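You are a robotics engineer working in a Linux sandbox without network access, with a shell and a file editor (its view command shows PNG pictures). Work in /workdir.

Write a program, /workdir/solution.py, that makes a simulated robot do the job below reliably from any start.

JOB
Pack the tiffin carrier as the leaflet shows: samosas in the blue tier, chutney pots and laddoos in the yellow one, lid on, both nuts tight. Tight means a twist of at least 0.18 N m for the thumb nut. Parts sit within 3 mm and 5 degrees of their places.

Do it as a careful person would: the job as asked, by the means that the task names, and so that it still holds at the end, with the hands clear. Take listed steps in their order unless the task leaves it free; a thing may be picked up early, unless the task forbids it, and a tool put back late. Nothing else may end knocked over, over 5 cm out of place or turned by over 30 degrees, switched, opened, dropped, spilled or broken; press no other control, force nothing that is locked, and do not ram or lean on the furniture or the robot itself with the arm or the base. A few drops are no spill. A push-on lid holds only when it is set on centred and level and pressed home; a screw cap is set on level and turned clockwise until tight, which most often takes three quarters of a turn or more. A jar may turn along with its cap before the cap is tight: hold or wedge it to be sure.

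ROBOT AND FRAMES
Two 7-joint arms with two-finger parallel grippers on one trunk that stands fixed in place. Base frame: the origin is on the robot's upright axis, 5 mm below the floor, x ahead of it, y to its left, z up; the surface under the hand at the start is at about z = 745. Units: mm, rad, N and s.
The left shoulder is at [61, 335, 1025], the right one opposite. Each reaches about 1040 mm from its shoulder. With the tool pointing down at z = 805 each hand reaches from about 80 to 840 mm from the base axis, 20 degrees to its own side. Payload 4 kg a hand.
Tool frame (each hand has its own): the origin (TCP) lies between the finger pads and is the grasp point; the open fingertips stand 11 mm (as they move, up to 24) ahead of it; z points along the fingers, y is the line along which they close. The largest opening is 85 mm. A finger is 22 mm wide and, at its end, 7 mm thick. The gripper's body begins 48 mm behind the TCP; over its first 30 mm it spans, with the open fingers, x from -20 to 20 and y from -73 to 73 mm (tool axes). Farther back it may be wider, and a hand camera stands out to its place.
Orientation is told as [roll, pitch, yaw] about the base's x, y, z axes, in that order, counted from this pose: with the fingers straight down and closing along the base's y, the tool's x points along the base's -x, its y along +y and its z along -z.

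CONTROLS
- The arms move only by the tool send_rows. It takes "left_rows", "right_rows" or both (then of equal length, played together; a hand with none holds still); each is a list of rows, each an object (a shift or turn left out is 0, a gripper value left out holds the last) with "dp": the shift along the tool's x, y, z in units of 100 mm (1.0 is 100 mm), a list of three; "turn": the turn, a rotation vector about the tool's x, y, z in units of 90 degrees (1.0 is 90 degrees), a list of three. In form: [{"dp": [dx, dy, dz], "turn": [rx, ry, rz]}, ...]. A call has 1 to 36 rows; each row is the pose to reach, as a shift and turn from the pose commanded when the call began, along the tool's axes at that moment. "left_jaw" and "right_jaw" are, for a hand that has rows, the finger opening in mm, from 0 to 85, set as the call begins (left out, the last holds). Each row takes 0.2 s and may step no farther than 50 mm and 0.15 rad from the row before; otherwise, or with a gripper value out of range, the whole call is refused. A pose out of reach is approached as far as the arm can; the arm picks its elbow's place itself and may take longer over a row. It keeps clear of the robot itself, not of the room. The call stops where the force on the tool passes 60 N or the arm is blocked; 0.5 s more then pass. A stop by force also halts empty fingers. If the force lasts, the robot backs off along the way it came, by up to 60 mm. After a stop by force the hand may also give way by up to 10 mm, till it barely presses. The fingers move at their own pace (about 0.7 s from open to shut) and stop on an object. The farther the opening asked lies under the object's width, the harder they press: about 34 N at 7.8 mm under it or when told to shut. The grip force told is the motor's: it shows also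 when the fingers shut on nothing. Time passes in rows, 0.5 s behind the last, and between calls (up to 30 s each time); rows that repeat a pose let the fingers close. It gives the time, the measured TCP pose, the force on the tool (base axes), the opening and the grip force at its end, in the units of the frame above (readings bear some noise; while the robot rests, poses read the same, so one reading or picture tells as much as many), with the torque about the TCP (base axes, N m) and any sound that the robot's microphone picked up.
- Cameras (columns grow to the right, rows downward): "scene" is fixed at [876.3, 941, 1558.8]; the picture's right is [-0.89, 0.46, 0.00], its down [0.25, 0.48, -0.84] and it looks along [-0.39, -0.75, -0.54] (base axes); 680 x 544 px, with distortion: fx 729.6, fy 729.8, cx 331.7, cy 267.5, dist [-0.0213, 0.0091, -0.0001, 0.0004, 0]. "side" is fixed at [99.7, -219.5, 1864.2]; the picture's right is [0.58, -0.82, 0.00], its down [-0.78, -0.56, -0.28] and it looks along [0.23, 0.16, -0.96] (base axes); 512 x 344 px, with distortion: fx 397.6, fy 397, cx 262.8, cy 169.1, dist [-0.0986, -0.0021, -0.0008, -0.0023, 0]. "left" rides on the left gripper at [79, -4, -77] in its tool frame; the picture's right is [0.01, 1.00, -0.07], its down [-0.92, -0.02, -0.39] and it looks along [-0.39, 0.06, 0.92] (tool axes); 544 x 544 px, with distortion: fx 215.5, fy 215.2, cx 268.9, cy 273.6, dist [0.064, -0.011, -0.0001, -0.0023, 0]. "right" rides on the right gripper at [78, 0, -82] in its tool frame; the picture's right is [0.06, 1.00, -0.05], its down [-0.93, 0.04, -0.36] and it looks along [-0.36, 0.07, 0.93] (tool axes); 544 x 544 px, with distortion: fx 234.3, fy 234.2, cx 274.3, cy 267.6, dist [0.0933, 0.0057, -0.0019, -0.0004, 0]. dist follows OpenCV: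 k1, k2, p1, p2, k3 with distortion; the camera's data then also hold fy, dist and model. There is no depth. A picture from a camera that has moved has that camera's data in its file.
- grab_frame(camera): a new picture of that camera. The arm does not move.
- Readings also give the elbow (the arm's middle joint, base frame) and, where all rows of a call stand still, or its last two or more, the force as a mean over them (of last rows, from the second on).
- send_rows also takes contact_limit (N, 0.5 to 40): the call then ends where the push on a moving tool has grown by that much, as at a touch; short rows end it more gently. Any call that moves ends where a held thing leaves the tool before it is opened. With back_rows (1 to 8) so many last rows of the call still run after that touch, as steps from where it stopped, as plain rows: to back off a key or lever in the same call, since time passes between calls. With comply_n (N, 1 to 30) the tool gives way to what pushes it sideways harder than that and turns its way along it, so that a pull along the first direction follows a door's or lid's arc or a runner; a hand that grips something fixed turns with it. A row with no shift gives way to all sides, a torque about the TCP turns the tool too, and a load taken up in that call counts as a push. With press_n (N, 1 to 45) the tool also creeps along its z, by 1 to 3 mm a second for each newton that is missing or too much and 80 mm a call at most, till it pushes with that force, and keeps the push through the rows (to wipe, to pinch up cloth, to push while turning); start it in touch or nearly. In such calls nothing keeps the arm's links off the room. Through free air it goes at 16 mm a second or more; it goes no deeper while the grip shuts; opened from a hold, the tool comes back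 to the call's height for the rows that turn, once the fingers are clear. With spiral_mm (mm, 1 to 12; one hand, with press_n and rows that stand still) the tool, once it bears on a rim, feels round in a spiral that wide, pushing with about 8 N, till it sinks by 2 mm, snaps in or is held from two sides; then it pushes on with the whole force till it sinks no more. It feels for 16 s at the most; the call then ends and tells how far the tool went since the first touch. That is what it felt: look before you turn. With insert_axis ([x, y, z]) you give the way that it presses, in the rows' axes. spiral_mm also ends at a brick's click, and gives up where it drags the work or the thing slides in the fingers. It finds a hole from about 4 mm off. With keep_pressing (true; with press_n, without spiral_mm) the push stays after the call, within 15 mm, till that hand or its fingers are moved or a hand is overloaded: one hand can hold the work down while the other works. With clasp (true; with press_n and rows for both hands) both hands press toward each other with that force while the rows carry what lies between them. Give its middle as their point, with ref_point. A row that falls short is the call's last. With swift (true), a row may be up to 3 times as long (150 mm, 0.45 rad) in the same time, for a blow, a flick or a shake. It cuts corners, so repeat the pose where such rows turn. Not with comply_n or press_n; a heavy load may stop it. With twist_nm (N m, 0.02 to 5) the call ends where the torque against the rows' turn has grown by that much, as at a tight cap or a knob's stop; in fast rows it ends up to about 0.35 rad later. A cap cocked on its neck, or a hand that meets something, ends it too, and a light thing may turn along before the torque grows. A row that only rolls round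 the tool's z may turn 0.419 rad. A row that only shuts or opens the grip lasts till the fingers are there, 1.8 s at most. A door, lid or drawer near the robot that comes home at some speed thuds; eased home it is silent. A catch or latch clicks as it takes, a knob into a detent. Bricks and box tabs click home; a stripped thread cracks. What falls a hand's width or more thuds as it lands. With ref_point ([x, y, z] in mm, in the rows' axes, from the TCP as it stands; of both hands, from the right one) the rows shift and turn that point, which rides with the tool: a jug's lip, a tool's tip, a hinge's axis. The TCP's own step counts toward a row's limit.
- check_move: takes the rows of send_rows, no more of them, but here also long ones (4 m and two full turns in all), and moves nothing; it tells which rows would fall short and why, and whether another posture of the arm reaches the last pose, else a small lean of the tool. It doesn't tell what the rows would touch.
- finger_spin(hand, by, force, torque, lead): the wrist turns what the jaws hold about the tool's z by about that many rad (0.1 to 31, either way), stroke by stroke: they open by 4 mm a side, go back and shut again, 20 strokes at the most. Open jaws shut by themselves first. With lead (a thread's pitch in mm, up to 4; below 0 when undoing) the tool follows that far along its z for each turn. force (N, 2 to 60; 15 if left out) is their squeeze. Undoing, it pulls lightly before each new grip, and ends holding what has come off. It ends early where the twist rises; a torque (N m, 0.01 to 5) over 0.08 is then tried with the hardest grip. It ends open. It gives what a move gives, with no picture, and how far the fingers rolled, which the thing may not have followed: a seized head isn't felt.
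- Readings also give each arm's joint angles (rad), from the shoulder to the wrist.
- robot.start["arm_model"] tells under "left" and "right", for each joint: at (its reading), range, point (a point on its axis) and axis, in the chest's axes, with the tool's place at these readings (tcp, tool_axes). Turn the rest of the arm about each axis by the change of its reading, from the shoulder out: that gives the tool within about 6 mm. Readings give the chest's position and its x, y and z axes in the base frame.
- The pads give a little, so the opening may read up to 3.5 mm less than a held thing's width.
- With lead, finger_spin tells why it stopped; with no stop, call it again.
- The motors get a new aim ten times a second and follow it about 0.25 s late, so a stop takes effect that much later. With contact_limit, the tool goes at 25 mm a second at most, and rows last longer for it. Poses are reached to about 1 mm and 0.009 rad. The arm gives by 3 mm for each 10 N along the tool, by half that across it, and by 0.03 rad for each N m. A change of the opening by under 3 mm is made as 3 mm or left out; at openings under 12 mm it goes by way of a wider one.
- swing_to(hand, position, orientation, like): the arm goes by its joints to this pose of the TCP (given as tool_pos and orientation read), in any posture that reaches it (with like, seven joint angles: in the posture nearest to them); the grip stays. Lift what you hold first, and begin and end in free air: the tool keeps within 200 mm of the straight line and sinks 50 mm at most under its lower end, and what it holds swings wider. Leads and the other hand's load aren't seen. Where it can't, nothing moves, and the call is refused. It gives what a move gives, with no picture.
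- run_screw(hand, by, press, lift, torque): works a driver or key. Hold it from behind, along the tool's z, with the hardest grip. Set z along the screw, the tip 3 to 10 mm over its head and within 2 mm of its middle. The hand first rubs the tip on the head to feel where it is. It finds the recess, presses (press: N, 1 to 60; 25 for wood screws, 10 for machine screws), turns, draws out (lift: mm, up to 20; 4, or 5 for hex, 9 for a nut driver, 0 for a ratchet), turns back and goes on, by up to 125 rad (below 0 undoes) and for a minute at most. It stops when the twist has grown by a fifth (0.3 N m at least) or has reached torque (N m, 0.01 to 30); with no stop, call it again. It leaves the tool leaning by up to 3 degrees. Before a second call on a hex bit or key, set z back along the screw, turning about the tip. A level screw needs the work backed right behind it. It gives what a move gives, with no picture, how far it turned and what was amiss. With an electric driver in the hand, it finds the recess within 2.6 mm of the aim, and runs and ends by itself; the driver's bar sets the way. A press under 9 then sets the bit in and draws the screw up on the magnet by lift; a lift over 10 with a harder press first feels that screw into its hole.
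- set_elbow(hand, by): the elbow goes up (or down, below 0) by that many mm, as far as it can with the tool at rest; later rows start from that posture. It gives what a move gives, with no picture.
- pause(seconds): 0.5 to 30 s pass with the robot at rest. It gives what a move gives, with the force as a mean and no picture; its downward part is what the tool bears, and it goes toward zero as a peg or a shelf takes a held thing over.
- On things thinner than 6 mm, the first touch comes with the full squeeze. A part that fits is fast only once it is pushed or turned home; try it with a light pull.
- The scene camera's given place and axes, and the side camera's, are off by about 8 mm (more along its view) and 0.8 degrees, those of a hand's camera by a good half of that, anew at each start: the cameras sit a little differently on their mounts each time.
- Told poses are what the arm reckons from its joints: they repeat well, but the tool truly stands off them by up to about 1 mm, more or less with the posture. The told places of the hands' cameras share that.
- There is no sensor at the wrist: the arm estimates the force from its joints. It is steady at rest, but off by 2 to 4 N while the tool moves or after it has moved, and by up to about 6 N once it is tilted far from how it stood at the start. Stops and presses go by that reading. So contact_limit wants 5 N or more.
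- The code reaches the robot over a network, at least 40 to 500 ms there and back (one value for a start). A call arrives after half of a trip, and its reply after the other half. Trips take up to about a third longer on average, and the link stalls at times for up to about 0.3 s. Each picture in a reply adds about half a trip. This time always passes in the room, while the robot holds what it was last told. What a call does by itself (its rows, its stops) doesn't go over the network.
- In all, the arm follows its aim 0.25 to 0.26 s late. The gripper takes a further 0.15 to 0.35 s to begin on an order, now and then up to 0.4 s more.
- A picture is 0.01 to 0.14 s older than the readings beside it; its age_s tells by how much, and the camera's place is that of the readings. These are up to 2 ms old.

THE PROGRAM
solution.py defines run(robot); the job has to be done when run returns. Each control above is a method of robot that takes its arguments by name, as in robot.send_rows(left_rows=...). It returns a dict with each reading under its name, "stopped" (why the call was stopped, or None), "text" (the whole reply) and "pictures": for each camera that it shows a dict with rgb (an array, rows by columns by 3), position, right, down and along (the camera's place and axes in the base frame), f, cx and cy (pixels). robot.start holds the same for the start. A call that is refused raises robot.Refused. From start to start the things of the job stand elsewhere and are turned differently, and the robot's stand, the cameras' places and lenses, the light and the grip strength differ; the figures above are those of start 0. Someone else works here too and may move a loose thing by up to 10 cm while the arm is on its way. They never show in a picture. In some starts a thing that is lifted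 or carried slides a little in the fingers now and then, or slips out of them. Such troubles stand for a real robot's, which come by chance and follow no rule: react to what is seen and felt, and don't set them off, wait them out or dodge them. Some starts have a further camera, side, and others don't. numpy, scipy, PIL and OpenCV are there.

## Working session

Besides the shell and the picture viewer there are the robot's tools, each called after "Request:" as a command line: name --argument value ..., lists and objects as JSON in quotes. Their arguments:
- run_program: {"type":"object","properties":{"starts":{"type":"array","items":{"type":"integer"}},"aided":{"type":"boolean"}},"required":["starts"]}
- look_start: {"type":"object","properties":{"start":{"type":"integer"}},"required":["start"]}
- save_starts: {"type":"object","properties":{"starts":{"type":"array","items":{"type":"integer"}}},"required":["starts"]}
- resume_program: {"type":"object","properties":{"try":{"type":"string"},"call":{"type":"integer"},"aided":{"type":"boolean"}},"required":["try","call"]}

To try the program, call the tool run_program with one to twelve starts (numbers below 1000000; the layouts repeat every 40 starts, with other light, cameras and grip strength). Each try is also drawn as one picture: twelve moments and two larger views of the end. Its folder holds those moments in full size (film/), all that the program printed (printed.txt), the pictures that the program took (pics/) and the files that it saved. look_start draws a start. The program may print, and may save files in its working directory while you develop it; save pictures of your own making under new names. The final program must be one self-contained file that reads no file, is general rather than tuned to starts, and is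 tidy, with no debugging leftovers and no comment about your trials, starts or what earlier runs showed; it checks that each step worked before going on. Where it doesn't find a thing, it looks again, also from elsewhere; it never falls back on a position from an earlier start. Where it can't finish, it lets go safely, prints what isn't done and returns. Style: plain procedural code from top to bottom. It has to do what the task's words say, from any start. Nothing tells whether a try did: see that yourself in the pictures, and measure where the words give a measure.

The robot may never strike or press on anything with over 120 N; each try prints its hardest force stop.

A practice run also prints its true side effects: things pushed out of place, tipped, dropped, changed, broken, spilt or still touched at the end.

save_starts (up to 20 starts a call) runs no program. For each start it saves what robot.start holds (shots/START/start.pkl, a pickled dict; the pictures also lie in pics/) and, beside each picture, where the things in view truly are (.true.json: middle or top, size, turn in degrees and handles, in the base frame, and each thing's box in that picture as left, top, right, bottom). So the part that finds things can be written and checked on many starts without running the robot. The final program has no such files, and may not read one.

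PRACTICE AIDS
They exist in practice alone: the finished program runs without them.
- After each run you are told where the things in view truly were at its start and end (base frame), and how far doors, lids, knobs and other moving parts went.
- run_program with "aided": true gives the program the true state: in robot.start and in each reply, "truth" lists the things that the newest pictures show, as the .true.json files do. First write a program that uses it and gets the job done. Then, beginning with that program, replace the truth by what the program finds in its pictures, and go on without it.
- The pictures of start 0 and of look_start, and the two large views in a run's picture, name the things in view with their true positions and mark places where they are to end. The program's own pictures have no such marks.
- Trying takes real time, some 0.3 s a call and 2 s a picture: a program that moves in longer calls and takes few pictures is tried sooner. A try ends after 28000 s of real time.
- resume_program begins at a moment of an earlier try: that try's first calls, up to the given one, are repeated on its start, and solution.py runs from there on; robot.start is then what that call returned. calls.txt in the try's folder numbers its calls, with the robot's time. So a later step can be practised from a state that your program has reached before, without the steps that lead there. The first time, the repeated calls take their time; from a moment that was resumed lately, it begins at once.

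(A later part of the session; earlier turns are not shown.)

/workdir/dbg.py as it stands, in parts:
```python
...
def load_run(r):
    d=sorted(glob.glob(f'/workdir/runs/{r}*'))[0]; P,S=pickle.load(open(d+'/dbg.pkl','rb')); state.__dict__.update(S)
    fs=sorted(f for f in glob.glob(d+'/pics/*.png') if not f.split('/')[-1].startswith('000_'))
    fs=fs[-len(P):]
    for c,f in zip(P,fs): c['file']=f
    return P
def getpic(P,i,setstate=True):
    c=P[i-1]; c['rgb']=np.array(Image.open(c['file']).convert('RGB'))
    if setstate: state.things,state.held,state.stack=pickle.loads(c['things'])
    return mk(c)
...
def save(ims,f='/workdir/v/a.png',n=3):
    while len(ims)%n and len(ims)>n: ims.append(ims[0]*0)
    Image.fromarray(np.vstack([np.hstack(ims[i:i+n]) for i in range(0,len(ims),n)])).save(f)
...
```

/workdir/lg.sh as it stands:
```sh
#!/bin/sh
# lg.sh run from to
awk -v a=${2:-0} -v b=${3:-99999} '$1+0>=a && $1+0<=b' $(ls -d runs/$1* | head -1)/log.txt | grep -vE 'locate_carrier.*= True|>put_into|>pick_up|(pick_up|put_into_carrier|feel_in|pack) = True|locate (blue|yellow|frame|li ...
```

Request:
run_program --starts '[3,12,0,42,46,50,53,59]' --aided true

```text
start 3: the program ran to its end; ended at 1597 s after 951 calls; force stops 0; side effects: none; picture: runs/034_start3/film.png
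truly, at the start (base frame, mm): tiffin frame middle [524.0, -133.0, 811.0], turned -93.0 degrees; blue tier middle [531.0, -395.0, 777.0], turned 58.0 degrees; yellow tier middle [361.0, -394.0, 777.0], turned 88.0 degrees; samosa middle [663.0, -64.0, 767.0], turned -83.0 degrees; samosa middle [399.0, -98.0, 767.0], turned 158.0 degrees; samosa middle [348.0, -218.0, 767.0], turned -109.0 degrees; samosa middle [653.0, -249.0, 761.0], turned 1.0 degrees; chutney pot middle [358.0, 120.0, 773.0], turned -138.0 degrees; laddoo middle [421.0, 14.0, 773.0], turned 110.0 degrees; chutney pot middle [418.0, 264.0, 773.0], turned -171.0 degrees; laddoo middle [448.0, 164.0, 773.0], turned 95.0 degrees; tiffin lid middle [568.0, 116.0, 777.0], turned 140.0 degrees; thumb nut middle [567.0, -1.0, 764.0], turned -66.0 degrees; thumb nut middle [635.0, -156.0, 764.0], turned 144.0 degrees; grey pastry board middle [474.0, -118.0, 753.0], turned -95.0 degrees; tiffin carrier leaflet middle [831.0, -109.0, 878.0], turned -90.0 degrees
truly, at the end (base frame, mm): tiffin frame middle [517.0, -113.0, 811.0], turned -94.0 degrees; blue tier middle [516.0, -113.0, 785.0], turned 86.0 degrees; yellow tier middle [517.0, -113.0, 826.0], turned 86.0 degrees; samosa middle [486.0, -85.0, 779.0], turned 161.0 degrees; samosa middle [538.0, -147.0, 779.0], turned 101.0 degrees; samosa middle [549.0, -91.0, 779.0], turned -170.0 degrees; samosa middle [483.0, -135.0, 779.0], turned 9.0 degrees; chutney pot middle [546.0, -146.0, 825.0], turned -157.0 degrees; laddoo middle [484.0, -142.0, 825.0], turned 37.0 degrees; chutney pot middle [486.0, -80.0, 825.0], turned 124.0 degrees; laddoo middle [549.0, -83.0, 825.0], turned 132.0 degrees; tiffin lid middle [517.0, -113.0, 866.0],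 turned 86.0 degrees; thumb nut middle [511.0, -201.0, 859.0], turned -68.0 degrees; thumb nut middle [523.0, -25.0, 859.0], turned 145.0 degrees; grey pastry board middle [474.0, -118.0, 753.0], turned -95.0 degrees
The tiffin carrier is packed and both nuts are tight.
cpu 40 {'set_down': 2, 'settle': 22, 'pick_up!': 1}

start 12: the program ran to its end; ended at 1129 s after 563 calls; force stops 0; side effects: none; picture: runs/034_start12/film.png
truly, at the start (base frame, mm): tiffin frame middle [490.0, -196.0, 809.0], turned -82.0 degrees; blue tier middle [338.0, -438.0, 775.0], turned 68.0 degrees; yellow tier middle [551.0, 113.0, 775.0], turned 38.0 degrees; samosa middle [342.0, -37.0, 766.0], turned -87.0 degrees; samosa middle [335.0, -111.0, 766.0], turned 5.0 degrees; samosa middle [324.0, -209.0, 766.0], turned 35.0 degrees; samosa middle [332.0, -306.0, 766.0], turned -172.0 degrees; chutney pot middle [337.0, 52.0, 771.0], turned -11.0 degrees; laddoo middle [341.0, 258.0, 763.0], turned -53.0 degrees; chutney pot middle [353.0, 112.0, 771.0], turned -48.0 degrees; laddoo middle [423.0, 133.0, 771.0], turned -28.0 degrees; tiffin lid middle [619.0, -494.0, 775.0], turned 9.0 degrees; thumb nut middle [275.0, -109.0, 762.0], turned -53.0 degrees; thumb nut middle [639.0, -120.0, 755.0], turned 142.0 degrees; grey pastry board middle [446.0, -177.0, 751.0], turned -89.0 degrees
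truly, at the end (base frame, mm): tiffin frame middle [464.0, -166.0, 809.0], turned -78.0 degrees; blue tier middle [465.0, -165.0, 783.0], turned 102.0 degrees; yellow tier middle [464.0, -166.0, 824.0], turned 102.0 degrees; samosa middle [448.0, -203.0, 777.0], turned -92.0 degrees; samosa middle [501.0, -184.0, 777.0], turned -4.0 degrees; samosa middle [434.0, -139.0, 777.0], turned -62.0 degrees; samosa middle [490.0, -133.0, 777.0], turned -151.0 degrees; chutney pot middle [427.0, -142.0, 823.0], turned -125.0 degrees; laddoo middle [488.0, -130.0, 823.0], turned -108.0 degrees; chutney pot middle [503.0, -191.0, 823.0], turned -94.0 degrees; laddoo middle [440.0, -202.0, 823.0], turned -35.0 degrees; tiffin lid middle [464.0, -166.0, 864.0], turned 102.0 degrees; thumb nut middle [446.0, -80.0, 857.0], turned -158.0 degrees; thumb nut middle [483.0, -253.0, 857.0], turned 72.0 degrees; grey pastry board middle [446.0, -177.0, 751.0], turned -89.0 degrees
The tiffin carrier is packed and both nuts are tight.
cpu 31 {'set_down': 1, 'settle': 15}

start 0: the program ran to its end; ended at 1054 s after 596 calls; force stops 0; side effects: none; picture: runs/034_start0/film.png
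truly, at the start (base frame, mm): tiffin frame middle [513.0, -122.0, 806.0], turned -82.0 degrees; blue tier middle [537.0, -426.0, 772.0], turned -41.0 degrees; yellow tier middle [366.0, -422.0, 772.0], turned 84.0 degrees; samosa middle [333.0, 4.0, 763.0], turned -77.0 degrees; samosa middle [344.0, -71.0, 763.0], turned -90.0 degrees; samosa middle [323.0, 114.0, 763.0], turned -137.0 degrees; samosa middle [339.0, -248.0, 763.0], turned -57.0 degrees; chutney pot middle [416.0, 216.0, 768.0], turned 120.0 degrees; laddoo middle [334.0, 292.0, 760.0], turned -80.0 degrees; chutney pot middle [316.0, 178.0, 768.0], turned -73.0 degrees; laddoo middle [611.0, -20.0, 768.0], turned 145.0 degrees; tiffin lid middle [548.0, 97.0, 772.0], turned -47.0 degrees; thumb nut middle [411.0, -9.0, 760.0], turned 142.0 degrees; thumb nut middle [371.0, -181.0, 760.0], turned -52.0 degrees; grey pastry board middle [461.0, -151.0, 749.0], turned -89.0 degrees; tiffin carrier leaflet middle [795.0, -168.0, 889.0], turned -90.0 degrees
truly, at the end (base frame, mm): tiffin frame middle [512.0, -121.0, 806.0], turned -83.0 degrees; blue tier middle [511.0, -120.0, 780.0], turned -83.0 degrees; yellow tier middle [512.0, -120.0, 820.0], turned 97.0 degrees; samosa middle [548.0, -149.0, 774.0], turned -128.0 degrees; samosa middle [491.0, -155.0, 774.0], turned -98.0 degrees; samosa middle [472.0, -90.0, 774.0], turned 53.0 degrees; samosa middle [542.0, -83.0, 774.0], turned -40.0 degrees; chutney pot middle [477.0, -93.0, 819.0], turned 90.0 degrees; laddoo middle [538.0, -86.0, 819.0], turned -115.0 degrees; chutney pot middle [546.0, -146.0, 819.0], turned -94.0 degrees; laddoo middle [486.0, -153.0, 819.0], turned 117.0 degrees; tiffin lid middle [513.0, -121.0, 859.0],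 turned -83.0 degrees; thumb nut middle [522.0, -206.0, 852.0], turned 45.0 degrees; thumb nut middle [502.0, -36.0, 852.0], turned -94.0 degrees; grey pastry board middle [461.0, -151.0, 749.0], turned -89.0 degrees
The tiffin carrier is packed and both nuts are tight.
cpu 29 {'settle': 16, 'fit_in_hand!': 1}

start 42: the program ran to its end; ended at 1142 s after 588 calls; force stops 0; side effects: tiffin samosa broken; picture: runs/034_start42/film.png
truly, at the start (base frame, mm): tiffin frame middle [555.0, -103.0, 794.0], turned -95.0 degrees; blue tier middle [599.0, 239.0, 761.0], turned -109.0 degrees; yellow tier middle [584.0, -441.0, 761.0], turned 33.0 degrees; samosa middle [415.0, 59.0, 752.0], turned 168.0 degrees; samosa middle [430.0, -44.0, 752.0], turned -15.0 degrees; samosa middle [388.0, -141.0, 752.0], turned 13.0 degrees; samosa middle [405.0, -240.0, 752.0], turned -170.0 degrees; chutney pot middle [525.0, 65.0, 757.0], turned -158.0 degrees; laddoo middle [596.0, 58.0, 757.0], turned -153.0 degrees; chutney pot middle [392.0, 243.0, 757.0], turned -88.0 degrees; laddoo middle [439.0, 311.0, 750.0], turned -175.0 degrees; tiffin lid middle [360.0, -409.0, 761.0], turned -111.0 degrees; thumb nut middle [374.0, 120.0, 748.0], turned 138.0 degrees; thumb nut middle [629.0, -166.0, 748.0], turned 99.0 degrees; grey pastry board middle [479.0, -118.0, 737.0], turned -91.0 degrees; tiffin carrier leaflet middle [838.0, 6.0, 861.0], turned -93.0 degrees
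truly, at the end (base frame, mm): tiffin frame middle [545.0, -90.0, 794.0], turned -95.0 degrees; blue tier middle [546.0, -91.0, 769.0], turned -95.0 degrees; yellow tier middle [584.0, -441.0, 761.0], turned 33.0 degrees; samosa middle [355.0, 59.0, 752.0], turned 172.0 degrees; samosa middle [525.0, -59.0, 763.0], turned -82.0 degrees; samosa middle [566.0, -125.0, 763.0], turned 100.0 degrees; samosa middle [578.0, -71.0, 763.0], turned -171.0 degrees; chutney pot middle [525.0, 65.0, 757.0], turned -158.0 degrees; laddoo middle [596.0, 58.0, 757.0], turned -153.0 degrees; chutney pot middle [392.0, 243.0, 757.0], turned -88.0 degrees; laddoo middle [439.0, 311.0, 750.0], turned -175.0 degrees; tiffin lid middle [360.0, -409.0, 761.0], turned -111.0 degrees; thumb nut middle [374.0, 120.0, 748.0], turned 138.0 degrees; thumb nut middle [629.0, -166.0, 748.0], turned 99.0 degrees; grey pastry board middle [479.0, -118.0, 737.0], turned -91.0 degrees
Not done: the samosas in the blue tier; the yellow tier on the blue one; the chutney pots in the yellow tier; the laddoos in the yellow tier; the lid on; the nuts on their rods; both nuts tight
cpu 43 {'set_down': 1, 'settle': 6, 'nudge!': 1, 'locate!': 8, 'pick_up!': 23, 'close_gently!': 1, 'search': 6, 'look_round': 1, 'unwind': 1, 'pack!': 1}

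start 46: the program ran to its end; ended at 1372 s after 742 calls; force stops 0; side effects: none; picture: runs/034_start46/film.png
truly, at the start (base frame, mm): tiffin frame middle [538.0, 45.0, 804.0], turned -79.0 degrees; blue tier middle [419.0, -238.0, 771.0], turned 46.0 degrees; yellow tier middle [624.0, -209.0, 771.0], turned -77.0 degrees; samosa middle [374.0, 159.0, 762.0], turned 55.0 degrees; samosa middle [307.0, 188.0, 762.0], turned 95.0 degrees; samosa middle [359.0, -60.0, 762.0], turned -143.0 degrees; samosa middle [335.0, 108.0, 762.0], turned -100.0 degrees; chutney pot middle [413.0, 425.0, 764.0], turned -54.0 degrees; laddoo middle [279.0, 442.0, 760.0], turned -29.0 degrees; chutney pot middle [365.0, 295.0, 767.0], turned -23.0 degrees; laddoo middle [405.0, 257.0, 767.0], turned 3.0 degrees; tiffin lid middle [524.0, 300.0, 771.0], turned 98.0 degrees; thumb nut middle [320.0, 2.0, 758.0], turned -133.0 degrees; thumb nut middle [616.0, 187.0, 758.0], turned -42.0 degrees; grey pastry board middle [475.0, 27.0, 748.0], turned -82.0 degrees; tiffin carrier leaflet middle [811.0, 156.0, 881.0], turned -96.0 degrees
truly, at the end (base frame, mm): tiffin frame middle [539.0, 46.0, 804.0], turned -80.0 degrees; blue tier middle [538.0, 47.0, 779.0], turned 100.0 degrees; yellow tier middle [538.0, 47.0, 818.0], turned -80.0 degrees; samosa middle [500.0, 74.0, 773.0], turned 56.0 degrees; samosa middle [510.0, 7.0, 773.0], turned 145.0 degrees; samosa middle [577.0, 20.0, 773.0], turned -125.0 degrees; samosa middle [565.0, 77.0, 773.0], turned -153.0 degrees; chutney pot middle [573.0, 22.0, 818.0], turned -104.0 degrees; laddoo middle [513.0, 12.0, 818.0], turned 10.0 degrees; chutney pot middle [502.0, 72.0, 818.0], turned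 -2.0 degrees; laddoo middle [562.0, 82.0, 818.0], turned 15.0 degrees; tiffin lid middle [538.0, 47.0, 858.0], turned 100.0 degrees; thumb nut middle [524.0, 131.0, 851.0], turned -148.0 degrees; thumb nut middle [553.0, -39.0, 851.0], turned -101.0 degrees
The tiffin carrier is packed and both nuts are tight.
cpu 30 {'settle': 16, 'set_down': 3, 'pick_up!': 2}

start 50: the program ran to its end; ended at 1260 s after 767 calls; force stops 0; side effects: none; picture: runs/034_start50/film.png
truly, at the start (base frame, mm): tiffin frame middle [729.0, -94.0, 808.0], turned -97.0 degrees; blue tier middle [583.0, -344.0, 773.0], turned 15.0 degrees; yellow tier middle [830.0, -414.0, 773.0], turned 163.0 degrees; samosa middle [640.0, 76.0, 763.0], turned 164.0 degrees; samosa middle [593.0, -16.0, 763.0], turned -159.0 degrees; samosa middle [804.0, -295.0, 763.0], turned -153.0 degrees; samosa middle [566.0, -189.0, 763.0], turned 91.0 degrees; chutney pot middle [688.0, 307.0, 765.0], turned 60.0 degrees; laddoo middle [699.0, 162.0, 769.0], turned 64.0 degrees; chutney pot middle [638.0, 194.0, 769.0], turned -136.0 degrees; laddoo middle [644.0, 140.0, 769.0], turned -113.0 degrees; tiffin lid middle [814.0, 153.0, 773.0], turned -137.0 degrees; thumb nut middle [567.0, 192.0, 760.0], turned -173.0 degrees; thumb nut middle [755.0, -211.0, 760.0], turned 11.0 degrees; grey pastry board middle [695.0, -83.0, 748.0], turned -96.0 degrees
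truly, at the end (base frame, mm): tiffin frame middle [591.0, -26.0, 808.0], turned -92.0 degrees; blue tier middle [591.0, -26.0, 781.0], turned 88.0 degrees; yellow tier middle [592.0, -26.0, 822.0], turned 88.0 degrees; samosa middle [565.0, -60.0, 775.0], turned -105.0 degrees; samosa middle [560.0, -1.0, 775.0], turned 164.0 degrees; samosa middle [624.0, -63.0, 775.0], turned -136.0 degrees; samosa middle [617.0, 5.0, 775.0], turned 74.0 degrees; chutney pot middle [623.0, -60.0, 822.0], turned 34.0 degrees; laddoo middle [625.0, 3.0, 822.0], turned 96.0 degrees; chutney pot middle [561.0, 7.0, 822.0], turned -112.0 degrees; laddoo middle [559.0, -57.0, 822.0], turned -120.0 degrees; tiffin lid middle [591.0, -26.0, 863.0], turned -92.0 degrees; thumb nut middle [593.0, 64.0, 856.0], turned 104.0 degrees; thumb nut middle [588.0, -116.0, 856.0], turned 158.0 degrees
The tiffin carrier is packed and both nuts are tight.
cpu 33 {'set_down': 7, 'settle': 16, 'fit_in_hand!': 2, 'pick_up!': 3}

start 53: the program ran to its end; ended at 1459 s after 847 calls; force stops 0; side effects: none; picture: runs/034_start53/film.png
truly, at the start (base frame, mm): tiffin frame middle [489.0, -157.0, 804.0], turned -93.0 degrees; blue tier middle [561.0, 82.0, 771.0], turned -66.0 degrees; yellow tier middle [561.0, -506.0, 771.0], turned 173.0 degrees; samosa middle [341.0, -48.0, 761.0], turned -149.0 degrees; samosa middle [315.0, -120.0, 761.0], turned 77.0 degrees; samosa middle [632.0, -99.0, 761.0], turned -112.0 degrees; samosa middle [339.0, -293.0, 761.0], turned -113.0 degrees; chutney pot middle [345.0, 43.0, 766.0], turned -168.0 degrees; laddoo middle [446.0, 37.0, 766.0], turned 121.0 degrees; chutney pot middle [462.0, 230.0, 763.0], turned 136.0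 degrees; laddoo middle [302.0, 205.0, 766.0], turned -151.0 degrees; tiffin lid middle [369.0, -431.0, 770.0], turned 103.0 degrees; thumb nut middle [383.0, 178.0, 758.0], turned -65.0 degrees; thumb nut middle [617.0, -273.0, 758.0], turned 152.0 degrees; grey pastry board middle [460.0, -171.0, 747.0], turned -90.0 degrees; tiffin carrier leaflet middle [803.0, -158.0, 874.0], turned -86.0 degrees
truly, at the end (base frame, mm): tiffin frame middle [489.0, -156.0, 804.0], turned -93.0 degrees; blue tier middle [489.0, -155.0, 778.0], turned -93.0 degrees; yellow tier middle [488.0, -155.0, 818.0], turned -93.0 degrees; samosa middle [521.0, -193.0, 773.0], turned -138.0 degrees; samosa middle [514.0, -125.0, 773.0], turned 73.0 degrees; samosa middle [464.0, -185.0, 773.0], turned -107.0 degrees; samosa middle [467.0, -122.0, 773.0], turned -76.0 degrees; chutney pot middle [518.0, -187.0, 818.0], turned -124.0 degrees; laddoo middle [520.0, -126.0, 817.0], turned 118.0 degrees; chutney pot middle [459.0, -123.0, 818.0], turned 66.0 degrees; laddoo middle [456.0, -185.0, 818.0], turned 164.0 degrees; tiffin lid middle [489.0, -155.0, 858.0], turned 88.0 degrees; thumb nut middle [485.0, -242.0, 851.0], turned 4.0 degrees; thumb nut middle [493.0, -69.0, 851.0], turned -50.0 degrees; grey pastry board middle [460.0, -171.0, 747.0], turned -90.0 degrees
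The tiffin carrier is packed and both nuts are tight.
cpu 35 {'settle': 21, 'locate!': 3, 'pick_up!': 1, 'set_down': 1}

start 59: the program ran to its end; ended at 1097 s after 690 calls; force stops 0; side effects: none; picture: runs/034_start59/film.png
truly, at the start (base frame, mm): tiffin frame middle [530.0, -181.0, 795.0], turned 1.0 degrees; blue tier middle [362.0, -420.0, 762.0], turned -78.0 degrees; yellow tier middle [558.0, -512.0, 762.0], turned -163.0 degrees; samosa middle [366.0, 48.0, 752.0], turned -29.0 degrees; samosa middle [398.0, -94.0, 752.0], turned -72.0 degrees; samosa middle [347.0, -166.0, 752.0], turned -139.0 degrees; samosa middle [341.0, -224.0, 752.0], turned 127.0 degrees; chutney pot middle [486.0, -73.0, 757.0], turned 178.0 degrees; laddoo middle [488.0, 201.0, 757.0], turned -137.0 degrees; chutney pot middle [389.0, 152.0, 757.0], turned 28.0 degrees; laddoo middle [472.0, 101.0, 757.0], turned -52.0 degrees; tiffin lid middle [598.0, 104.0, 761.0], turned -31.0 degrees; thumb nut middle [334.0, -63.0, 749.0], turned 152.0 degrees; thumb nut middle [587.0, -71.0, 749.0], turned 54.0 degrees; grey pastry board middle [498.0, -153.0, 737.0], turned -95.0 degrees
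truly, at the end (base frame, mm): tiffin frame middle [493.0, -135.0, 795.0], turned 60.0 degrees; blue tier middle [493.0, -134.0, 769.0], turned -120.0 degrees; yellow tier middle [494.0, -135.0, 810.0], turned -120.0 degrees; samosa middle [540.0, -122.0, 763.0], turned -77.0 degrees; samosa middle [489.0, -95.0, 763.0], turned -104.0 degrees; samosa middle [506.0, -180.0, 763.0], turned -164.0 degrees; samosa middle [456.0, -150.0, 763.0], turned -133.0 degrees; chutney pot middle [505.0, -179.0, 809.0], turned -118.0 degrees; laddoo middle [537.0, -123.0, 809.0], turned 136.0 degrees; chutney pot middle [481.0, -92.0, 809.0], turned 21.0 degrees; laddoo middle [450.0, -146.0, 809.0], turned -64.0 degrees; tiffin lid middle [493.0, -134.0, 850.0], turned -120.0 degrees; thumb nut middle [537.0, -59.0, 843.0], turned 130.0 degrees; thumb nut middle [449.0, -211.0, 843.0], turned 35.0 degrees; grey pastry board middle [498.0, -153.0, 737.0], turned -95.0 degrees
The tiffin carrier is packed and both nuts are tight.
cpu 36 {'set_down': 5, 'settle': 17, 'locate!': 1, 'pick_up!': 1}
```

```bash
cd /workdir; python3 ev.py 034; cat dl.sh fl.sh; grep -n "samosa" runs/034_start42/log.txt | grep -n "pick_up" | cut -c1-220 | head -20
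```

```text
034_start0 s 0.7/0 s 1.5/1 s 1.4/1 s 1.4/1 c 0.9/0 c 0.6/0 l 0.3/0 l 0.3/0
034_start12 s 0.9/1 s 1.8/2 s 2.2/2 s 1.4/2 c 0.3/0 c 0.7/0 l 1.3/0 l 0.7/0
034_start3 s 1.3/0 s 0.8/0 s 0.5/2 s 1.5/2 c 0.9/0 c 1.9/0 l 0.5/0 l 1.7/0
  call 945 c45 [ 0.  -0.6  0.   0. ] -> [0.7 1.7 0.  0. ]
  call 945 l315 [-0.3 -1.3  0.   0. ] -> [-0.4  1.6  0.   0. ]
034_start42 s 1.4/2 s 1.7/0 s 2.1/1
  call 199 s225 [ 1.8 -2.2 -2.   0. ] -> [-1.1  0.2 -4.   0. ]
034_start46 s 1.6/2 s 0.5/1 s 0.8/2 s 0.9/1 c 0.8/0 c 0.7/0 l 0.9/0 l 0.6/0
034_start50 s 1.3/2 s 0.6/1 s 1.2/1 s 1.3/1 c 0.6/0 c 0.6/0 l 0.2/0 l 0.8/0
034_start53 s 1.4/0 s 0.9/0 s 1.9/1 s 1.5/1 c 0.3/0 c 0.7/0 l 0.4/0 l 0.6/0
034_start59 s 1.3/1 s 1.6/0 s 1.2/2 s 1.0/2 c 1.4/0 c 1.1/0 l 1.7/0 l 1.2/0
  call 428 l315 [-1.4  0.   0.   0. ] -> [ 1.5 -0.8  0.   0. ]
#!/bin/sh
./lg.sh $1 ${2:-0} ${3:-9999} 400 | grep -vE 'settle|fit_in_hand|close_gently|_jaw|contact_limit.*[0-9] *$|look_round|>set_down|>feel_in|>nudge|>push|put_into_carrier|P E.*True|^[a-z]' | sed -e "s/^\([0-9]*\) [0-9]* /\1 /; s/{'contact_limit': \([0-9]*\)}/lim\1/; s/; the commanded.*//; s/\([0-9][0-9]*\)\.[0-9]\?\([] ]\)/\1\2/g" | awk '{k=$1 $3 $NF; if(k!=p || $3!="locate") print; p=k}' | cut -c1-${4:-140}
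#!/bin/sh
./lg.sh $1 $2 $3 400 | sed -e "s/{'\(left\|right\)_jaw': \([0-9.]*\)} \[[^]]*\] F \[[^]]*\] T [-0-9.]*/jaw \2/; s/^\([0-9]*\) [0-9]* /\1 /; s/{'contact_limit': \([0-9]*\)}/lim\1/; s/; the commanded.*//" | cut -c1-${4:-150}
7:55:90 199 p32   >pick_up samosa[428.3 -49.5 741.4] y74.7 t0.0 s0.91 E[-0.3 -0.  -0.2 -0.3  0. ] way(left c44 samosa lean0.00 to blue[517.5 -58.  753.4])
22:96:244 448 p47   >pick_up samosa[ 389.8 -146.4  741.7] y103.2 t0.0 s0.91 E[0.5 0.1 0.1 0.2 0. ] way(left c45 samosa lean0.00 to blue[ 572.5 -123.2  753.4])
32:117:277 503 p56   >pick_up samosa[ 404.4 -234.3  741.4] y39.9 t0.0 s0.93 E[ 0.4  0.1 -0.2 -0.1  0. ] way(right c55 samosa lean0.00 to blue[578.6 -64.1 753.7])
43:139:317 580 p65   >pick_up samosa[417.1  64.9 742.1] y18.1 t0.0 s0.93 E[0.9 0.3 0.5 0.1 0. ] way(right c54 samosa lean0.00 to blue[ 513.  -117.5  753.5])
47:144:321 588 p67   >pick_up samosa[355.   63.7 740.8] y18.9 t0.0 s0.94 E[-0.1  1.2 -0.8 -0.1  0. ] way(right c71 samosa lean0.00 to blue[ 513.  -117.5  753.5])
50:151:365 658 p69   >pick_up samosa[355.2  63.3 741.4] y19.1 t0.0 s0.95 E[ 0.1  0.7 -0.2  0.1  0. ] way(left c75 samosa lean0.00 to blue[ 513.  -117.5  753.5])
56:163:387 697 p79   >pick_up samosa[353.3  62.7 742. ] y17.1 t0.0 s0.60 E[-2.7 -1.9  0.4 -1.9  0. ] way(left c59 samosa lean0.00 to blue[ 513.  -117.7  754.7])
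59:167:392 708 p81   >pick_up samosa[355.6  61.1 742. ] y16.8 t16.4 s0.62 E[-0.3 -0.5 -0.  -2.2  0. ] way(right c33 samosa lean0.12 to board[392.   47.  741.4])
62:171:397 719 p83   >pick_up samosa[355.7  64.7 739.3] y18.5 t11.6 s0.69 E[-0.7 -1.9 -2.5 -0.5  0. ] way(left c35 samosa lean0.11 to board[392.    7.  741.4])
65:175:402 730 p85   >pick_up samosa[355.4  61.6 741.7] y16.8 t15.3 s0.62 E[-0.3 -0.2 -0.3 -2.2  0. ] way(right c43 samosa lean0.12 to board[392.   47.  741.4])
70:186:425 769 p95   >pick_up samosa[355.1  61.5 741.3] y16.0 t10.2 s0.64 E[-2.  -1.5 -0.4 -3.   0. ] way(right c36 samosa lean0.24 to board[392.   47.  741.4])
74:191:429 778 p97   >pick_up samosa[359.8  63.8 735.3] y13.4 t14.0 s0.86 E[ 3.1  1.7 -6.6 -5.6  0. ] way(right c58 samosa lean0.25 to board[392.   47.  741.4])
78:196:433 786 p99   >pick_up samosa[366.5  57.4 728.3] y23.4 t19.1 s0.88 E[  7.   -6.6 -13.9   4.4   0. ] way(left c42 samosa lean0.07 to board[392.   47.  741.4])
81:200:438 799 p101   >pick_up samosa[355.4  60.4 742.7] y17.4 t11.7 s0.64 E[-0.9 -2.1  0.9 -1.6  0. ] way(right c66 samosa lean0.17 to board[392.   47.  741.4])
86:211:461 843 p111   >pick_up samosa[355.1  61.3 741.9] y16.0 t11.5 s0.64 E[-2.  -1.5  0.1 -3.   0. ] way(right c22 samosa lean0.04 to board[392.   47.  741.4])
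90:216:465 859 p113   >pick_up samosa[353.8  64.1 735. ] y20.7 t19.2 s0.85 E[-1.2  2.8 -7.2  1.7  0. ] way(right c25 samosa lean0.16 to board[392.   47.  741.4])
93:220:469 868 p115   >pick_up samosa[355.7  64.3 739. ] y18.8 t11.0 s0.67 E[-1.1 -2.2 -2.8 -0.2  0. ] way(left c36 samosa lean0.19 to board[392.   47.  741.4])
96:224:474 884 p117   >pick_up samosa[356.3  66.1 738.2] y15.7 t18.9 s0.63 E[-1.6 -1.3 -4.  -3.3  0. ] way(left c45 samosa lean0.14 to board[424.   63.  741.4])
102:236:495 924 p127   >pick_up samosa[355.1  61.7 741.2] y16.0 t10.1 s0.63 E[-2.  -1.4 -0.6 -3.   0. ] way(left c44 samosa lean0.13 to board[392.   47.  741.4])
106:241:500 938 p129   >pick_up samosa[343.2  63.1 727.4] y23.9 t29.1 s0.94 E[ -9.    1.6 -15.5   4.9   0. ] way(right c138 samosa lean0.17 to board[392.   47.  741.4])
```

```bash
cd /workdir && ./fl.sh 034_start42 315 395 230; ls runs/034_start42/pics | sed -n 60,82p | tr '\n' ' '
```

```text
317 p65 locate samosa[577.3 -64.5 752.6] y38.2 t0.0 s0.89 E[0.2 0.9 -0.1 -0.8 0. ] [2] = True 
317 p65 locate samosa[518.9 -59.3 752.6] y7.5 t0.0 s0.93P E[-0.4 0.5 0. -0.5 0. ] [2] = True 
317 p65 locate samosa[571.9 -123.5 752.3] y-169.8 t0.0 s0.93P E[0.3 0.5 -0.3 0.2 0. ] [2] = True 
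317 p65 inspect right = True [-1.3 -0.1 -0.9]P [-1.2 0.7 -0.8]P [-0.2 -0.8 -1.2]P REL aim[0.7 0.6 -8.3] fall[0.5 -0. 9.2]
317 p65 plan samosa[417.1 64.9 742.1] y18.1 t0.0 s0.93 E[0.9 0.3 0.5 0.1 0. ] [1] = way(right c54 samosa lean0.00 to blue[513. -117.5 753.5]) 
321 p67 locate samosa[417.1 64.9 742.1] y18.1 t0.0 s0.93 E[62. 2.3 0.5 -0.9 0. ] [2] = False 
321 p67 locate samosa[355. 63.7 740.8] y18.9 t0.0 s0.94 E[-0.1 1.2 -0.8 -0.1 0. ] [1] = True 
321 p67 pick_up = False 
321 p67 plan samosa[355. 63.7 740.8] y18.9 t0.0 s0.94 E[-0.1 1.2 -0.8 -0.1 0. ] [1] = way(right c71 samosa lean0.00 to blue[513. -117.5 753.5]) 
325 p69 locate samosa[355.2 63.3 741.4] y19.1 t0.0 s0.95 E[0.1 0.7 -0.2 0.1 0. ] [2] = True 
327 p69 . r lim6 [354.7, 58.9, 771.4] F [0.7, 1.2, 0.9] T 0.01 w 58.1 0.2 
334 p69 . r jaw 43.7 w 45.2 0.0 STOP 5 (right hand): the held thing left the tool
363 p69 close_gently right 44.332543959352435 = False 1.85 0.1
365 p69 pick_up = False 
365 p69 plan samosa[355.2 63.3 741.4] y19.1 t0.0 s0.95 E[0.1 0.7 -0.2 0.1 0. ] [1] = way(left c75 samosa lean0.00 to blue[513. -117.5 753.5]) 
370 p71 locate samosa[355.2 63.3 741.4] y19.1 t0.0 s0.95 E[-0.9 -1.3 -0.2 0.1 0. ] [2] = False 
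370 p71 locate samosa[353.2 65.5 733.2] y21.4 t16.7 s0.84 E[-1.6 3.6 -8.9 2.4 0. ] [1] = True 
370 p71 pick_up = False 
370 p71 forget samosa[353.2 65.5 733.2] y21.4 t16.7 s0.84 E[-1.6 3.6 -8.9 2.4 0. ] = None 
370 p71 >search samosa
377 p74 . l jaw 50.0 w 50.5 0.1 
386 p78 . r jaw 50.0 w 50.2 0.1 
387 p79 search = True 
387 p79 plan samosa[353.3 62.7 742. ] y17.1 t0.0 s0.60 E[-2.7 -1.9 0.4 -1.9 0. ] [1] = way(left c59 samosa lean0.00 to blue[513. -117.7 754.7]) 
392 p81 locate samosa[355.6 61.1 742. ] y16.8 t16.4 s0.62 E[-0.3 -0.5 -0. -2.2 0. ] [2] = True 
392 p81 pick_up = False 
392 p81 plan samosa[355.6 61.1 742. ] y16.8 t16.4 s0.62 E[-0.3 -0.5 -0. -2.2 0. ] [8] = way(right c33 samosa lean0.12 to board[392. 47. 741.4]) 
080_left.png 082_left.json 082_left.png 085_left.json 085_left.png 087_left.json 087_left.png 095_left.json 095_left.png 110_left.json 110_left.png 113_left.json 113_left.png 115_left.json 115_left.png 117_left.json 117_left.png 139_left.json 139_left.png 141_left.json 141_left.png 143_left.json 143_left.png 
```

```bash
cd /workdir && sed -n '325,345p' runs/034_start42/calls.txt | cut -c1-250; ls runs/034_start42/pics | grep -E '^(32|36|37)' | tr '\n' ' '; grep close_gently runs/034_start42/log.txt | cut -c1-100; grep -c "left the tool" runs/03[0-4]*/log.txt | grep -v ':0'
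```

```text
325 595.2 s grab_frame
326 596.9 s send_rows
327 600.1 s send_rows
328 602.4 s send_rows
329 604.4 s send_rows
330 605.5 s send_rows
331 606.6 s send_rows
332 607.8 s send_rows
333 609.7 s send_rows
334 611.8 s send_rows
335 613.4 s send_rows
336 614.5 s send_rows
337 615.7 s send_rows
338 616.9 s send_rows
339 618.8 s send_rows
340 621.0 s send_rows
341 622.1 s send_rows
342 623.2 s send_rows
343 624.4 s send_rows
344 626.3 s send_rows
345 628.3 s send_rows
320_right.json 320_right.png 322_right.json 322_right.png 361_right.json 361_right.png 363_right.json 363_right.png 366_right.json 366_right.png 368_right.json 368_right.png 111 233 p34     close_gently left 44.332543959352435  = True 0.85 0.5
192 364 p42     close_gently left 38.715751059524976  = True 6.00 0.6
235 435 p45     close_gently left 38.715751059524976  = True 3.00 0.2
260 476 p49     close_gently left 44.332543959352435  = True 0.60 1.0
299 550 p58     close_gently right 44.332543959352435  = True 0.85 0.0
363 654 p69     close_gently right 44.332543959352435  = False 1.85 0.1
556 1067 p151     close_gently right 44.332543959352435  = True 0.35 1.2
runs/031_start1/log.txt:1
runs/031_start12/log.txt:3
runs/031_start13/log.txt:1
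runs/031_start17/log.txt:3
runs/031_start2/log.txt:2
runs/031_start3/log.txt:1
runs/033_start0/log.txt:1
runs/033_start12/log.txt:2
runs/034_start42/log.txt:2
```

```bash
cd /workdir && cat dbg.py | head -50
```

```text
from dev import *
import dev
from PIL import Image
def load_run(r):
    d=sorted(glob.glob(f'/workdir/runs/{r}*'))[0]; P,S=pickle.load(open(d+'/dbg.pkl','rb')); state.__dict__.update(S)
    fs=sorted(f for f in glob.glob(d+'/pics/*.png') if not f.split('/')[-1].startswith('000_'))
    fs=fs[-len(P):]
    for c,f in zip(P,fs): c['file']=f
    return P
def getpic(P,i,setstate=True):
    c=P[i-1]; c['rgb']=np.array(Image.open(c['file']).convert('RGB'))
    if setstate: state.things,state.held,state.stack=pickle.loads(c['things'])
    return mk(c)
def true_things(c):
    out=[]
    for q in c['truth']:
        k=NAMES.get(q['name'])
        if k:
            p=np.array([*q['centre'][:2],q['foot_top_z'][0]],float); y=np.radians(q['yaw'])
            if k=='samosa': y+=np.pi/2; p-=5.65*state.scale*heading(y)
            out.append(make_thing(k,p,spin(y)))
    return out
def save(ims,f='/workdir/v/a.png',n=3):
    while len(ims)%n and len(ims)>n: ims.append(ims[0]*0)
    Image.fromarray(np.vstack([np.hstack(ims[i:i+n]) for i in range(0,len(ims),n)])).save(f)
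np.set_printoptions(precision=2,suppress=True,linewidth=200)
```

```bash
cd /workdir && python3 - <<'E'
from PIL import Image
import numpy as np
ims=[np.array(Image.open(f'runs/034_start42/pics/{n}.png').convert('RGB')) for n in ('322_right','361_right','363_right')]
import glob
print(sorted(glob.glob('runs/034_start42/pics/*.png'))[70:80])
E
cat > t7.py <<'E'
from dbg import *
P=load_run('034_start42')
ims=[]
for i in (69,70,71):
    getpic(P,i); ims.append(P[i-1]['rgb']); print([q for q in P[i-1]['truth'] if q['name']=='samosa'][0])
save(ims)
E
python3 t7.py; grep "left the tool" runs/03[0-4]*/log.txt | cut -c1-200
```

```text
['runs/034_start42/pics/363_right.png', 'runs/034_start42/pics/366_right.png', 'runs/034_start42/pics/368_right.png', 'runs/034_start42/pics/413_left.png', 'runs/034_start42/pics/415_left.png', 'runs/034_start42/pics/417_left.png', 'runs/034_start42/pics/419_left.png', 'runs/034_start42/pics/421_left.png', 'runs/034_start42/pics/423_left.png', 'runs/034_start42/pics/426_right.png']
{'name': 'samosa', 'centre': [354.0, 57.0, 752.0], 'size': [50.0, 45.0, 21.0], 'yaw': 169.0, 'tilt': 0, 'foot_top_z': [741.0, 762.0]}
{'name': 'samosa', 'centre': [355.0, 59.0, 752.0], 'size': [50.0, 45.0, 21.0], 'yaw': 169.0, 'tilt': 0, 'foot_top_z': [741.0, 762.0]}
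{'name': 'samosa', 'centre': [355.0, 59.0, 752.0], 'size': [50.0, 45.0, 21.0], 'yaw': 169.0, 'tilt': 0, 'foot_top_z': [741.0, 762.0]}
runs/031_start1/log.txt:193 299 p51     . r {} [497.9, 58.1, 929.3] F [0.6, 0.3, -0.2] T 0.06  w 45.8 0.0 heard: thud stopped in row 8 (right hand): the held thing left the tool; the commanded pose is
runs/031_start12/log.txt:191 348 p55       . r {'right_jaw': 36.1} [495.7, -195.6, 805.3] F [-0.9, 0.5, 1.9] T -0.1  w 40.7 1.4 stopped in row 5 (right hand): the held thing left the tool; the command
runs/031_start12/log.txt:757 1662 p182   . l {} [452.8, -83.4, 880.0] F [0.8, 1.5, -1.5] T 0.21  w 0.0 33.8 stopped in row 5 (left hand): the held thing left the tool; the commanded pose is now the me
runs/031_start12/log.txt:763 1672 p183   . l {} [452.6, -87.2, 881.2] F [0.9, -0.3, -2.0] T 0.1  w 0.0 31.6 stopped in row 4 (left hand): the held thing left the tool; the commanded pose is now the me
runs/031_start13/log.txt:771 1434 p189   . l {} [498.6, -70.4, 872.5] F [2.1, 1.5, -1.1] T 0.1  w 0.0 42.8 stopped in row 3 (left hand): the held thing left the tool; the commanded pose is now the mea
runs/031_start17/log.txt:820 1590 p198   . r {} [532.9, -200.4, 880.5] F [1.9, 1.4, 0.0] T -0.02  w 0.0 27.5 stopped in row 3 (right hand): the held thing left the tool; the commanded pose is now the 
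runs/031_start17/log.txt:824 1596 p198   . r {} [530.9, -196.7, 879.6] F [0.9, 0.3, 0.5] T 0.01  w 0.0 28.5 stopped in row 2 (right hand): the held thing left the tool; the commanded pose is now the m
runs/031_start17/log.txt:832 1609 p199   . l {} [482.0, -43.9, 882.0] F [-2.5, 1.6, 0.7] T 0.22  w 24.2 34.9 stopped in row 3 (right hand): the held thing left the tool; the commanded pose is now the 
runs/031_start2/log.txt:226 368 p73     . r {} [582.7, -441.2, 802.0] F [1.8, 1.2, 0.6] T -0.22  w 0.0 40.3 stopped in row 5 (right hand): the held thing left the tool; the commanded pose is now the m
runs/031_start2/log.txt:516 798 p150     . r {} [386.4, -280.0, 910.4] F [2.6, 1.1, 0.2] T 0.09  w 0.0 64.7 heard: thud stopped in row 9 (right hand): the held thing left the tool; the commanded pose 
runs/031_start3/log.txt:281 446 p83         . r {} [518.1, -113.4, 871.1] F [-1.3, 0.6, 0.2] T -0.07  w 0.0 39.3 stopped in row 5 (right hand): the held thing left the tool; the commanded pose is now 
runs/033_start0/log.txt:100 174 p35         . r {} [512.9, -121.6, 864.4] F [0.4, -0.4, 1.2] T 0.14  w 0.0 25.5 stopped in row 5 (right hand): the held thing left the tool; the commanded pose is now t
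runs/033_start12/log.txt:616 1239 p139       . r {'twist_nm': 0.25, 'right_jaw': 0.0} [475.6, -253.7, 877.2] F [0.2, -2.4, 1.6] T 0.04  w 0.0 32.4 stopped in row 13 (left hand): the held thing left th
runs/033_start12/log.txt:616 1242 p139     roll [1] [1] 0.04 0 = stopped in row 13 (left hand): the held thing left the tool; the comma r a2.12 T0.04 F3 w0 0.25
runs/034_start42/log.txt:183 349 p42       . l {'left_jaw': 33.3} [522.6, -55.1, 792.4] F [0.3, 0.6, 1.5] T -0.11  w 33.1 0.4 stopped in row 5 (left hand): the held thing left the tool; the commanded 
runs/034_start42/log.txt:334 610 p69       . r {'right_jaw': 43.7} [354.7, 59.1, 771.0] F [1.0, -0.2, 0.7] T 0.04  w 45.2 0.0 stopped in row 5 (right hand): the held thing left the tool; the commanded
```

View /workdir/v/a.png

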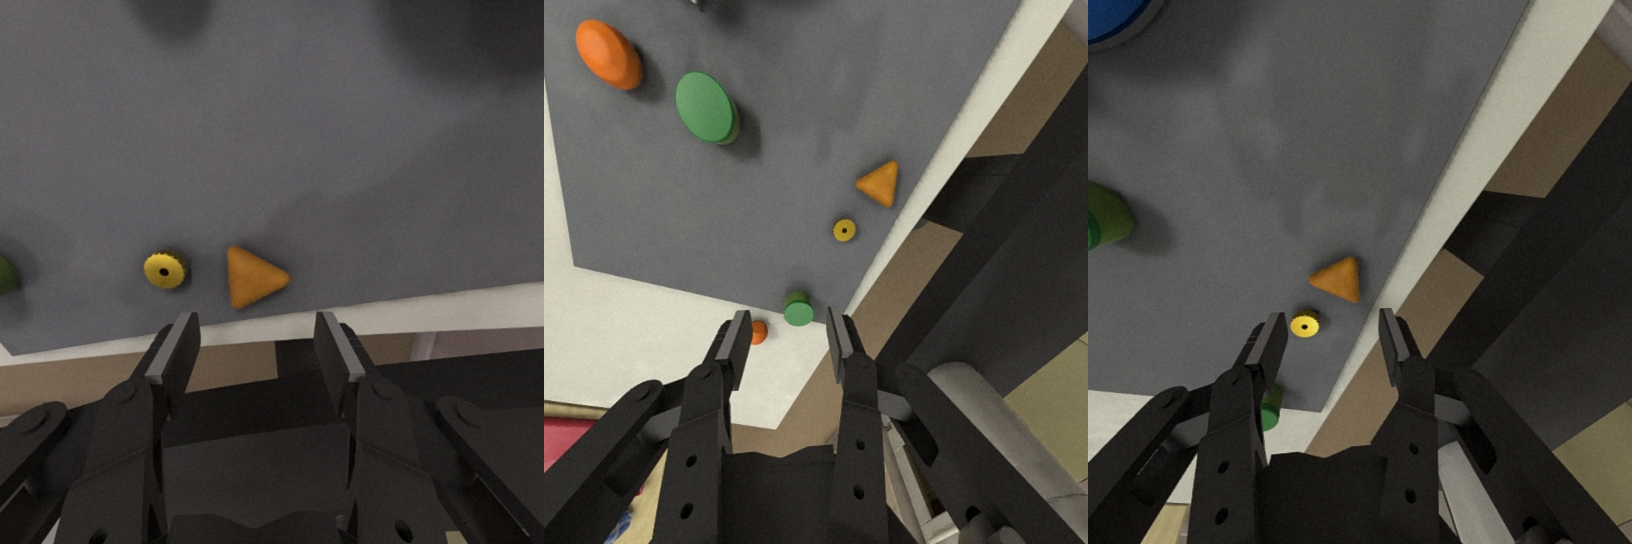

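```bash
cd /workdir && ls x; cat > x/j1.py <<'E'
def run(robot):
    h='right'
    def jaw(j,n=5):
        r=robot.send_rows(**{h+'_rows':[{}]*n,**({h+'_jaw':j} if j else {})})
        print(j,r[h+'_grip_width'],r[h+'_finger_force'],r[h+'_wrist_force'],r[h+'_tool_pos'],r['stopped'] or '',r['text'].split(']]')[-1].strip()[:100]); return r
    def look():
        r=robot.grab_frame(camera=h); print([q for q in r['truth'] if q['name']=='samosa'][0])
    look()
    w=44.3325
    for s in (0.35,0.6):
        jaw(w-s+3.4); jaw(w-s)
        for _ in range(3): jaw(None,1)
        look()
E
cp x/j1.py solution.py; grep -h "close_gently" runs/03[0-4]*/log.txt | awk '{print int($6/1.02+0.5), $8, $9}' | sort | uniq -c | awk '$2>=39 || $2<=36' | awk '{k=($2>42?"samosa":($2>38?"pot":"laddoo")); c[k" "$3" "$4]+=$1} END{for(k in c) print k, c[k]}' | sort
```

```text
drop.py
drops.txt
lad1.py
nut1.py
nut2.py
nut3.py
nut4.py
nut5.py
nut6.py
nutlib.py
res.py
resume.py
show3.py
soft.py
soft2.py
soft3.py
vib1.py
laddoo True 0.35 7
laddoo True 0.60 6
laddoo True 0.85 16
laddoo True 1.10 3
laddoo True 1.20 3
laddoo True 1.35 3
laddoo True 1.80 7
laddoo True 2.40 1
laddoo True 3.00 1
pot True 0.35 24
pot True 0.60 18
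pot True 0.85 4
pot True 1.10 3
pot True 1.35 2
pot True 1.80 1
pot True 2.40 1
pot True 3.00 2
pot True 3.60 1
pot True 4.20 2
pot True 4.80 2
samosa False 1.85 1
samosa True 0.35 34
samosa True 0.60 36
samosa True 0.85 21
samosa True 1.35 1
```

Request:
resume_program --try "034_start42" --call 327 --aided true

```text
start 42: the program ran to its end; ended at 617 s after 13 calls; force stops 0; side effects: tiffin samosa is still touched; picture: runs/035_start42/film.png
truly, at the start (base frame, mm): tiffin frame middle [555.0, -103.0, 794.0], turned -95.0 degrees; blue tier middle [599.0, 239.0, 761.0], turned -109.0 degrees; yellow tier middle [584.0, -441.0, 761.0], turned 33.0 degrees; samosa middle [415.0, 59.0, 752.0], turned 168.0 degrees; samosa middle [430.0, -44.0, 752.0], turned -15.0 degrees; samosa middle [388.0, -141.0, 752.0], turned 13.0 degrees; samosa middle [405.0, -240.0, 752.0], turned -170.0 degrees; chutney pot middle [525.0, 65.0, 757.0], turned -158.0 degrees; laddoo middle [596.0, 58.0, 757.0], turned -153.0 degrees; chutney pot middle [392.0, 243.0, 757.0], turned -88.0 degrees; laddoo middle [439.0, 311.0, 750.0], turned -175.0 degrees; tiffin lid middle [360.0, -409.0, 761.0], turned -111.0 degrees; thumb nut middle [374.0, 120.0, 748.0], turned 138.0 degrees; thumb nut middle [629.0, -166.0, 748.0], turned 99.0 degrees; grey pastry board middle [479.0, -118.0, 737.0], turned -91.0 degrees; tiffin carrier leaflet middle [838.0, 6.0, 861.0], turned -93.0 degrees
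truly, at the end (base frame, mm): tiffin frame middle [545.0, -90.0, 794.0], turned -95.0 degrees; blue tier middle [546.0, -91.0, 769.0], turned -95.0 degrees; yellow tier middle [584.0, -441.0, 761.0], turned 33.0 degrees; samosa middle [354.0, 59.0, 752.0], turned 169.0 degrees; samosa middle [525.0, -59.0, 763.0], turned -82.0 degrees; samosa middle [566.0, -125.0, 763.0], turned 100.0 degrees; samosa middle [578.0, -71.0, 763.0], turned -171.0 degrees; chutney pot middle [525.0, 65.0, 757.0], turned -158.0 degrees; laddoo middle [596.0, 58.0, 757.0], turned -153.0 degrees; chutney pot middle [392.0, 243.0, 757.0], turned -88.0 degrees; laddoo middle [439.0, 311.0, 750.0], turned -175.0 degrees; tiffin lid middle [360.0, -409.0, 761.0], turned -111.0 degrees; thumb nut middle [374.0, 120.0, 748.0], turned 138.0 degrees; thumb nut middle [629.0, -166.0, 748.0], turned 99.0 degrees; grey pastry board middle [479.0, -118.0, 737.0], turned -91.0 degrees
{'name': 'samosa', 'centre': [354.0, 57.0, 752.0], 'size': [50.0, 45.0, 21.0], 'yaw': 169.0, 'tilt': 0, 'foot_top_z': [741.0, 762.0]}
47.3825 47.1 0.1 [0.6, 1.2, 0.9] [354.5, 58.6, 771.4]  
43.9825 44.1 0.5 [0.8, 1.3, 1.4] [354.5, 58.7, 771.5]  
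None 44.1 0.3 [0.6, 1.4, 1.4] [354.5, 58.7, 771.5]  
None 44.1 0.2 [0.7, 1.3, 1.3] [354.5, 58.6, 771.5]  
None 44.1 0.4 [0.7, 1.3, 1.3] [354.5, 58.6, 771.5]  
{'name': 'samosa', 'centre': [354.0, 59.0, 752.0], 'size': [50.0, 45.0, 21.0], 'yaw': 169.0, 'tilt': 0, 'foot_top_z': [741.0, 762.0]}
47.1325 47.1 0.1 [0.7, 1.2, 0.9] [354.5, 58.6, 771.5]  
43.7325 44.1 0.2 [0.7, 1.2, 1.0] [354.5, 58.7, 771.6]  
None 44.5 0.7 [0.7, 1.3, 1.1] [354.5, 58.7, 771.6]  
None 44.5 0.6 [0.7, 1.3, 1.1] [354.5, 58.6, 771.6]  
None 44.5 0.6 [0.6, 1.2, 1.1] [354.5, 58.6, 771.6]  
{'name': 'samosa', 'centre': [354.0, 59.0, 752.0], 'size': [50.0, 45.0, 21.0], 'yaw': 169.0, 'tilt': 0, 'foot_top_z': [741.0, 762.0]}
```

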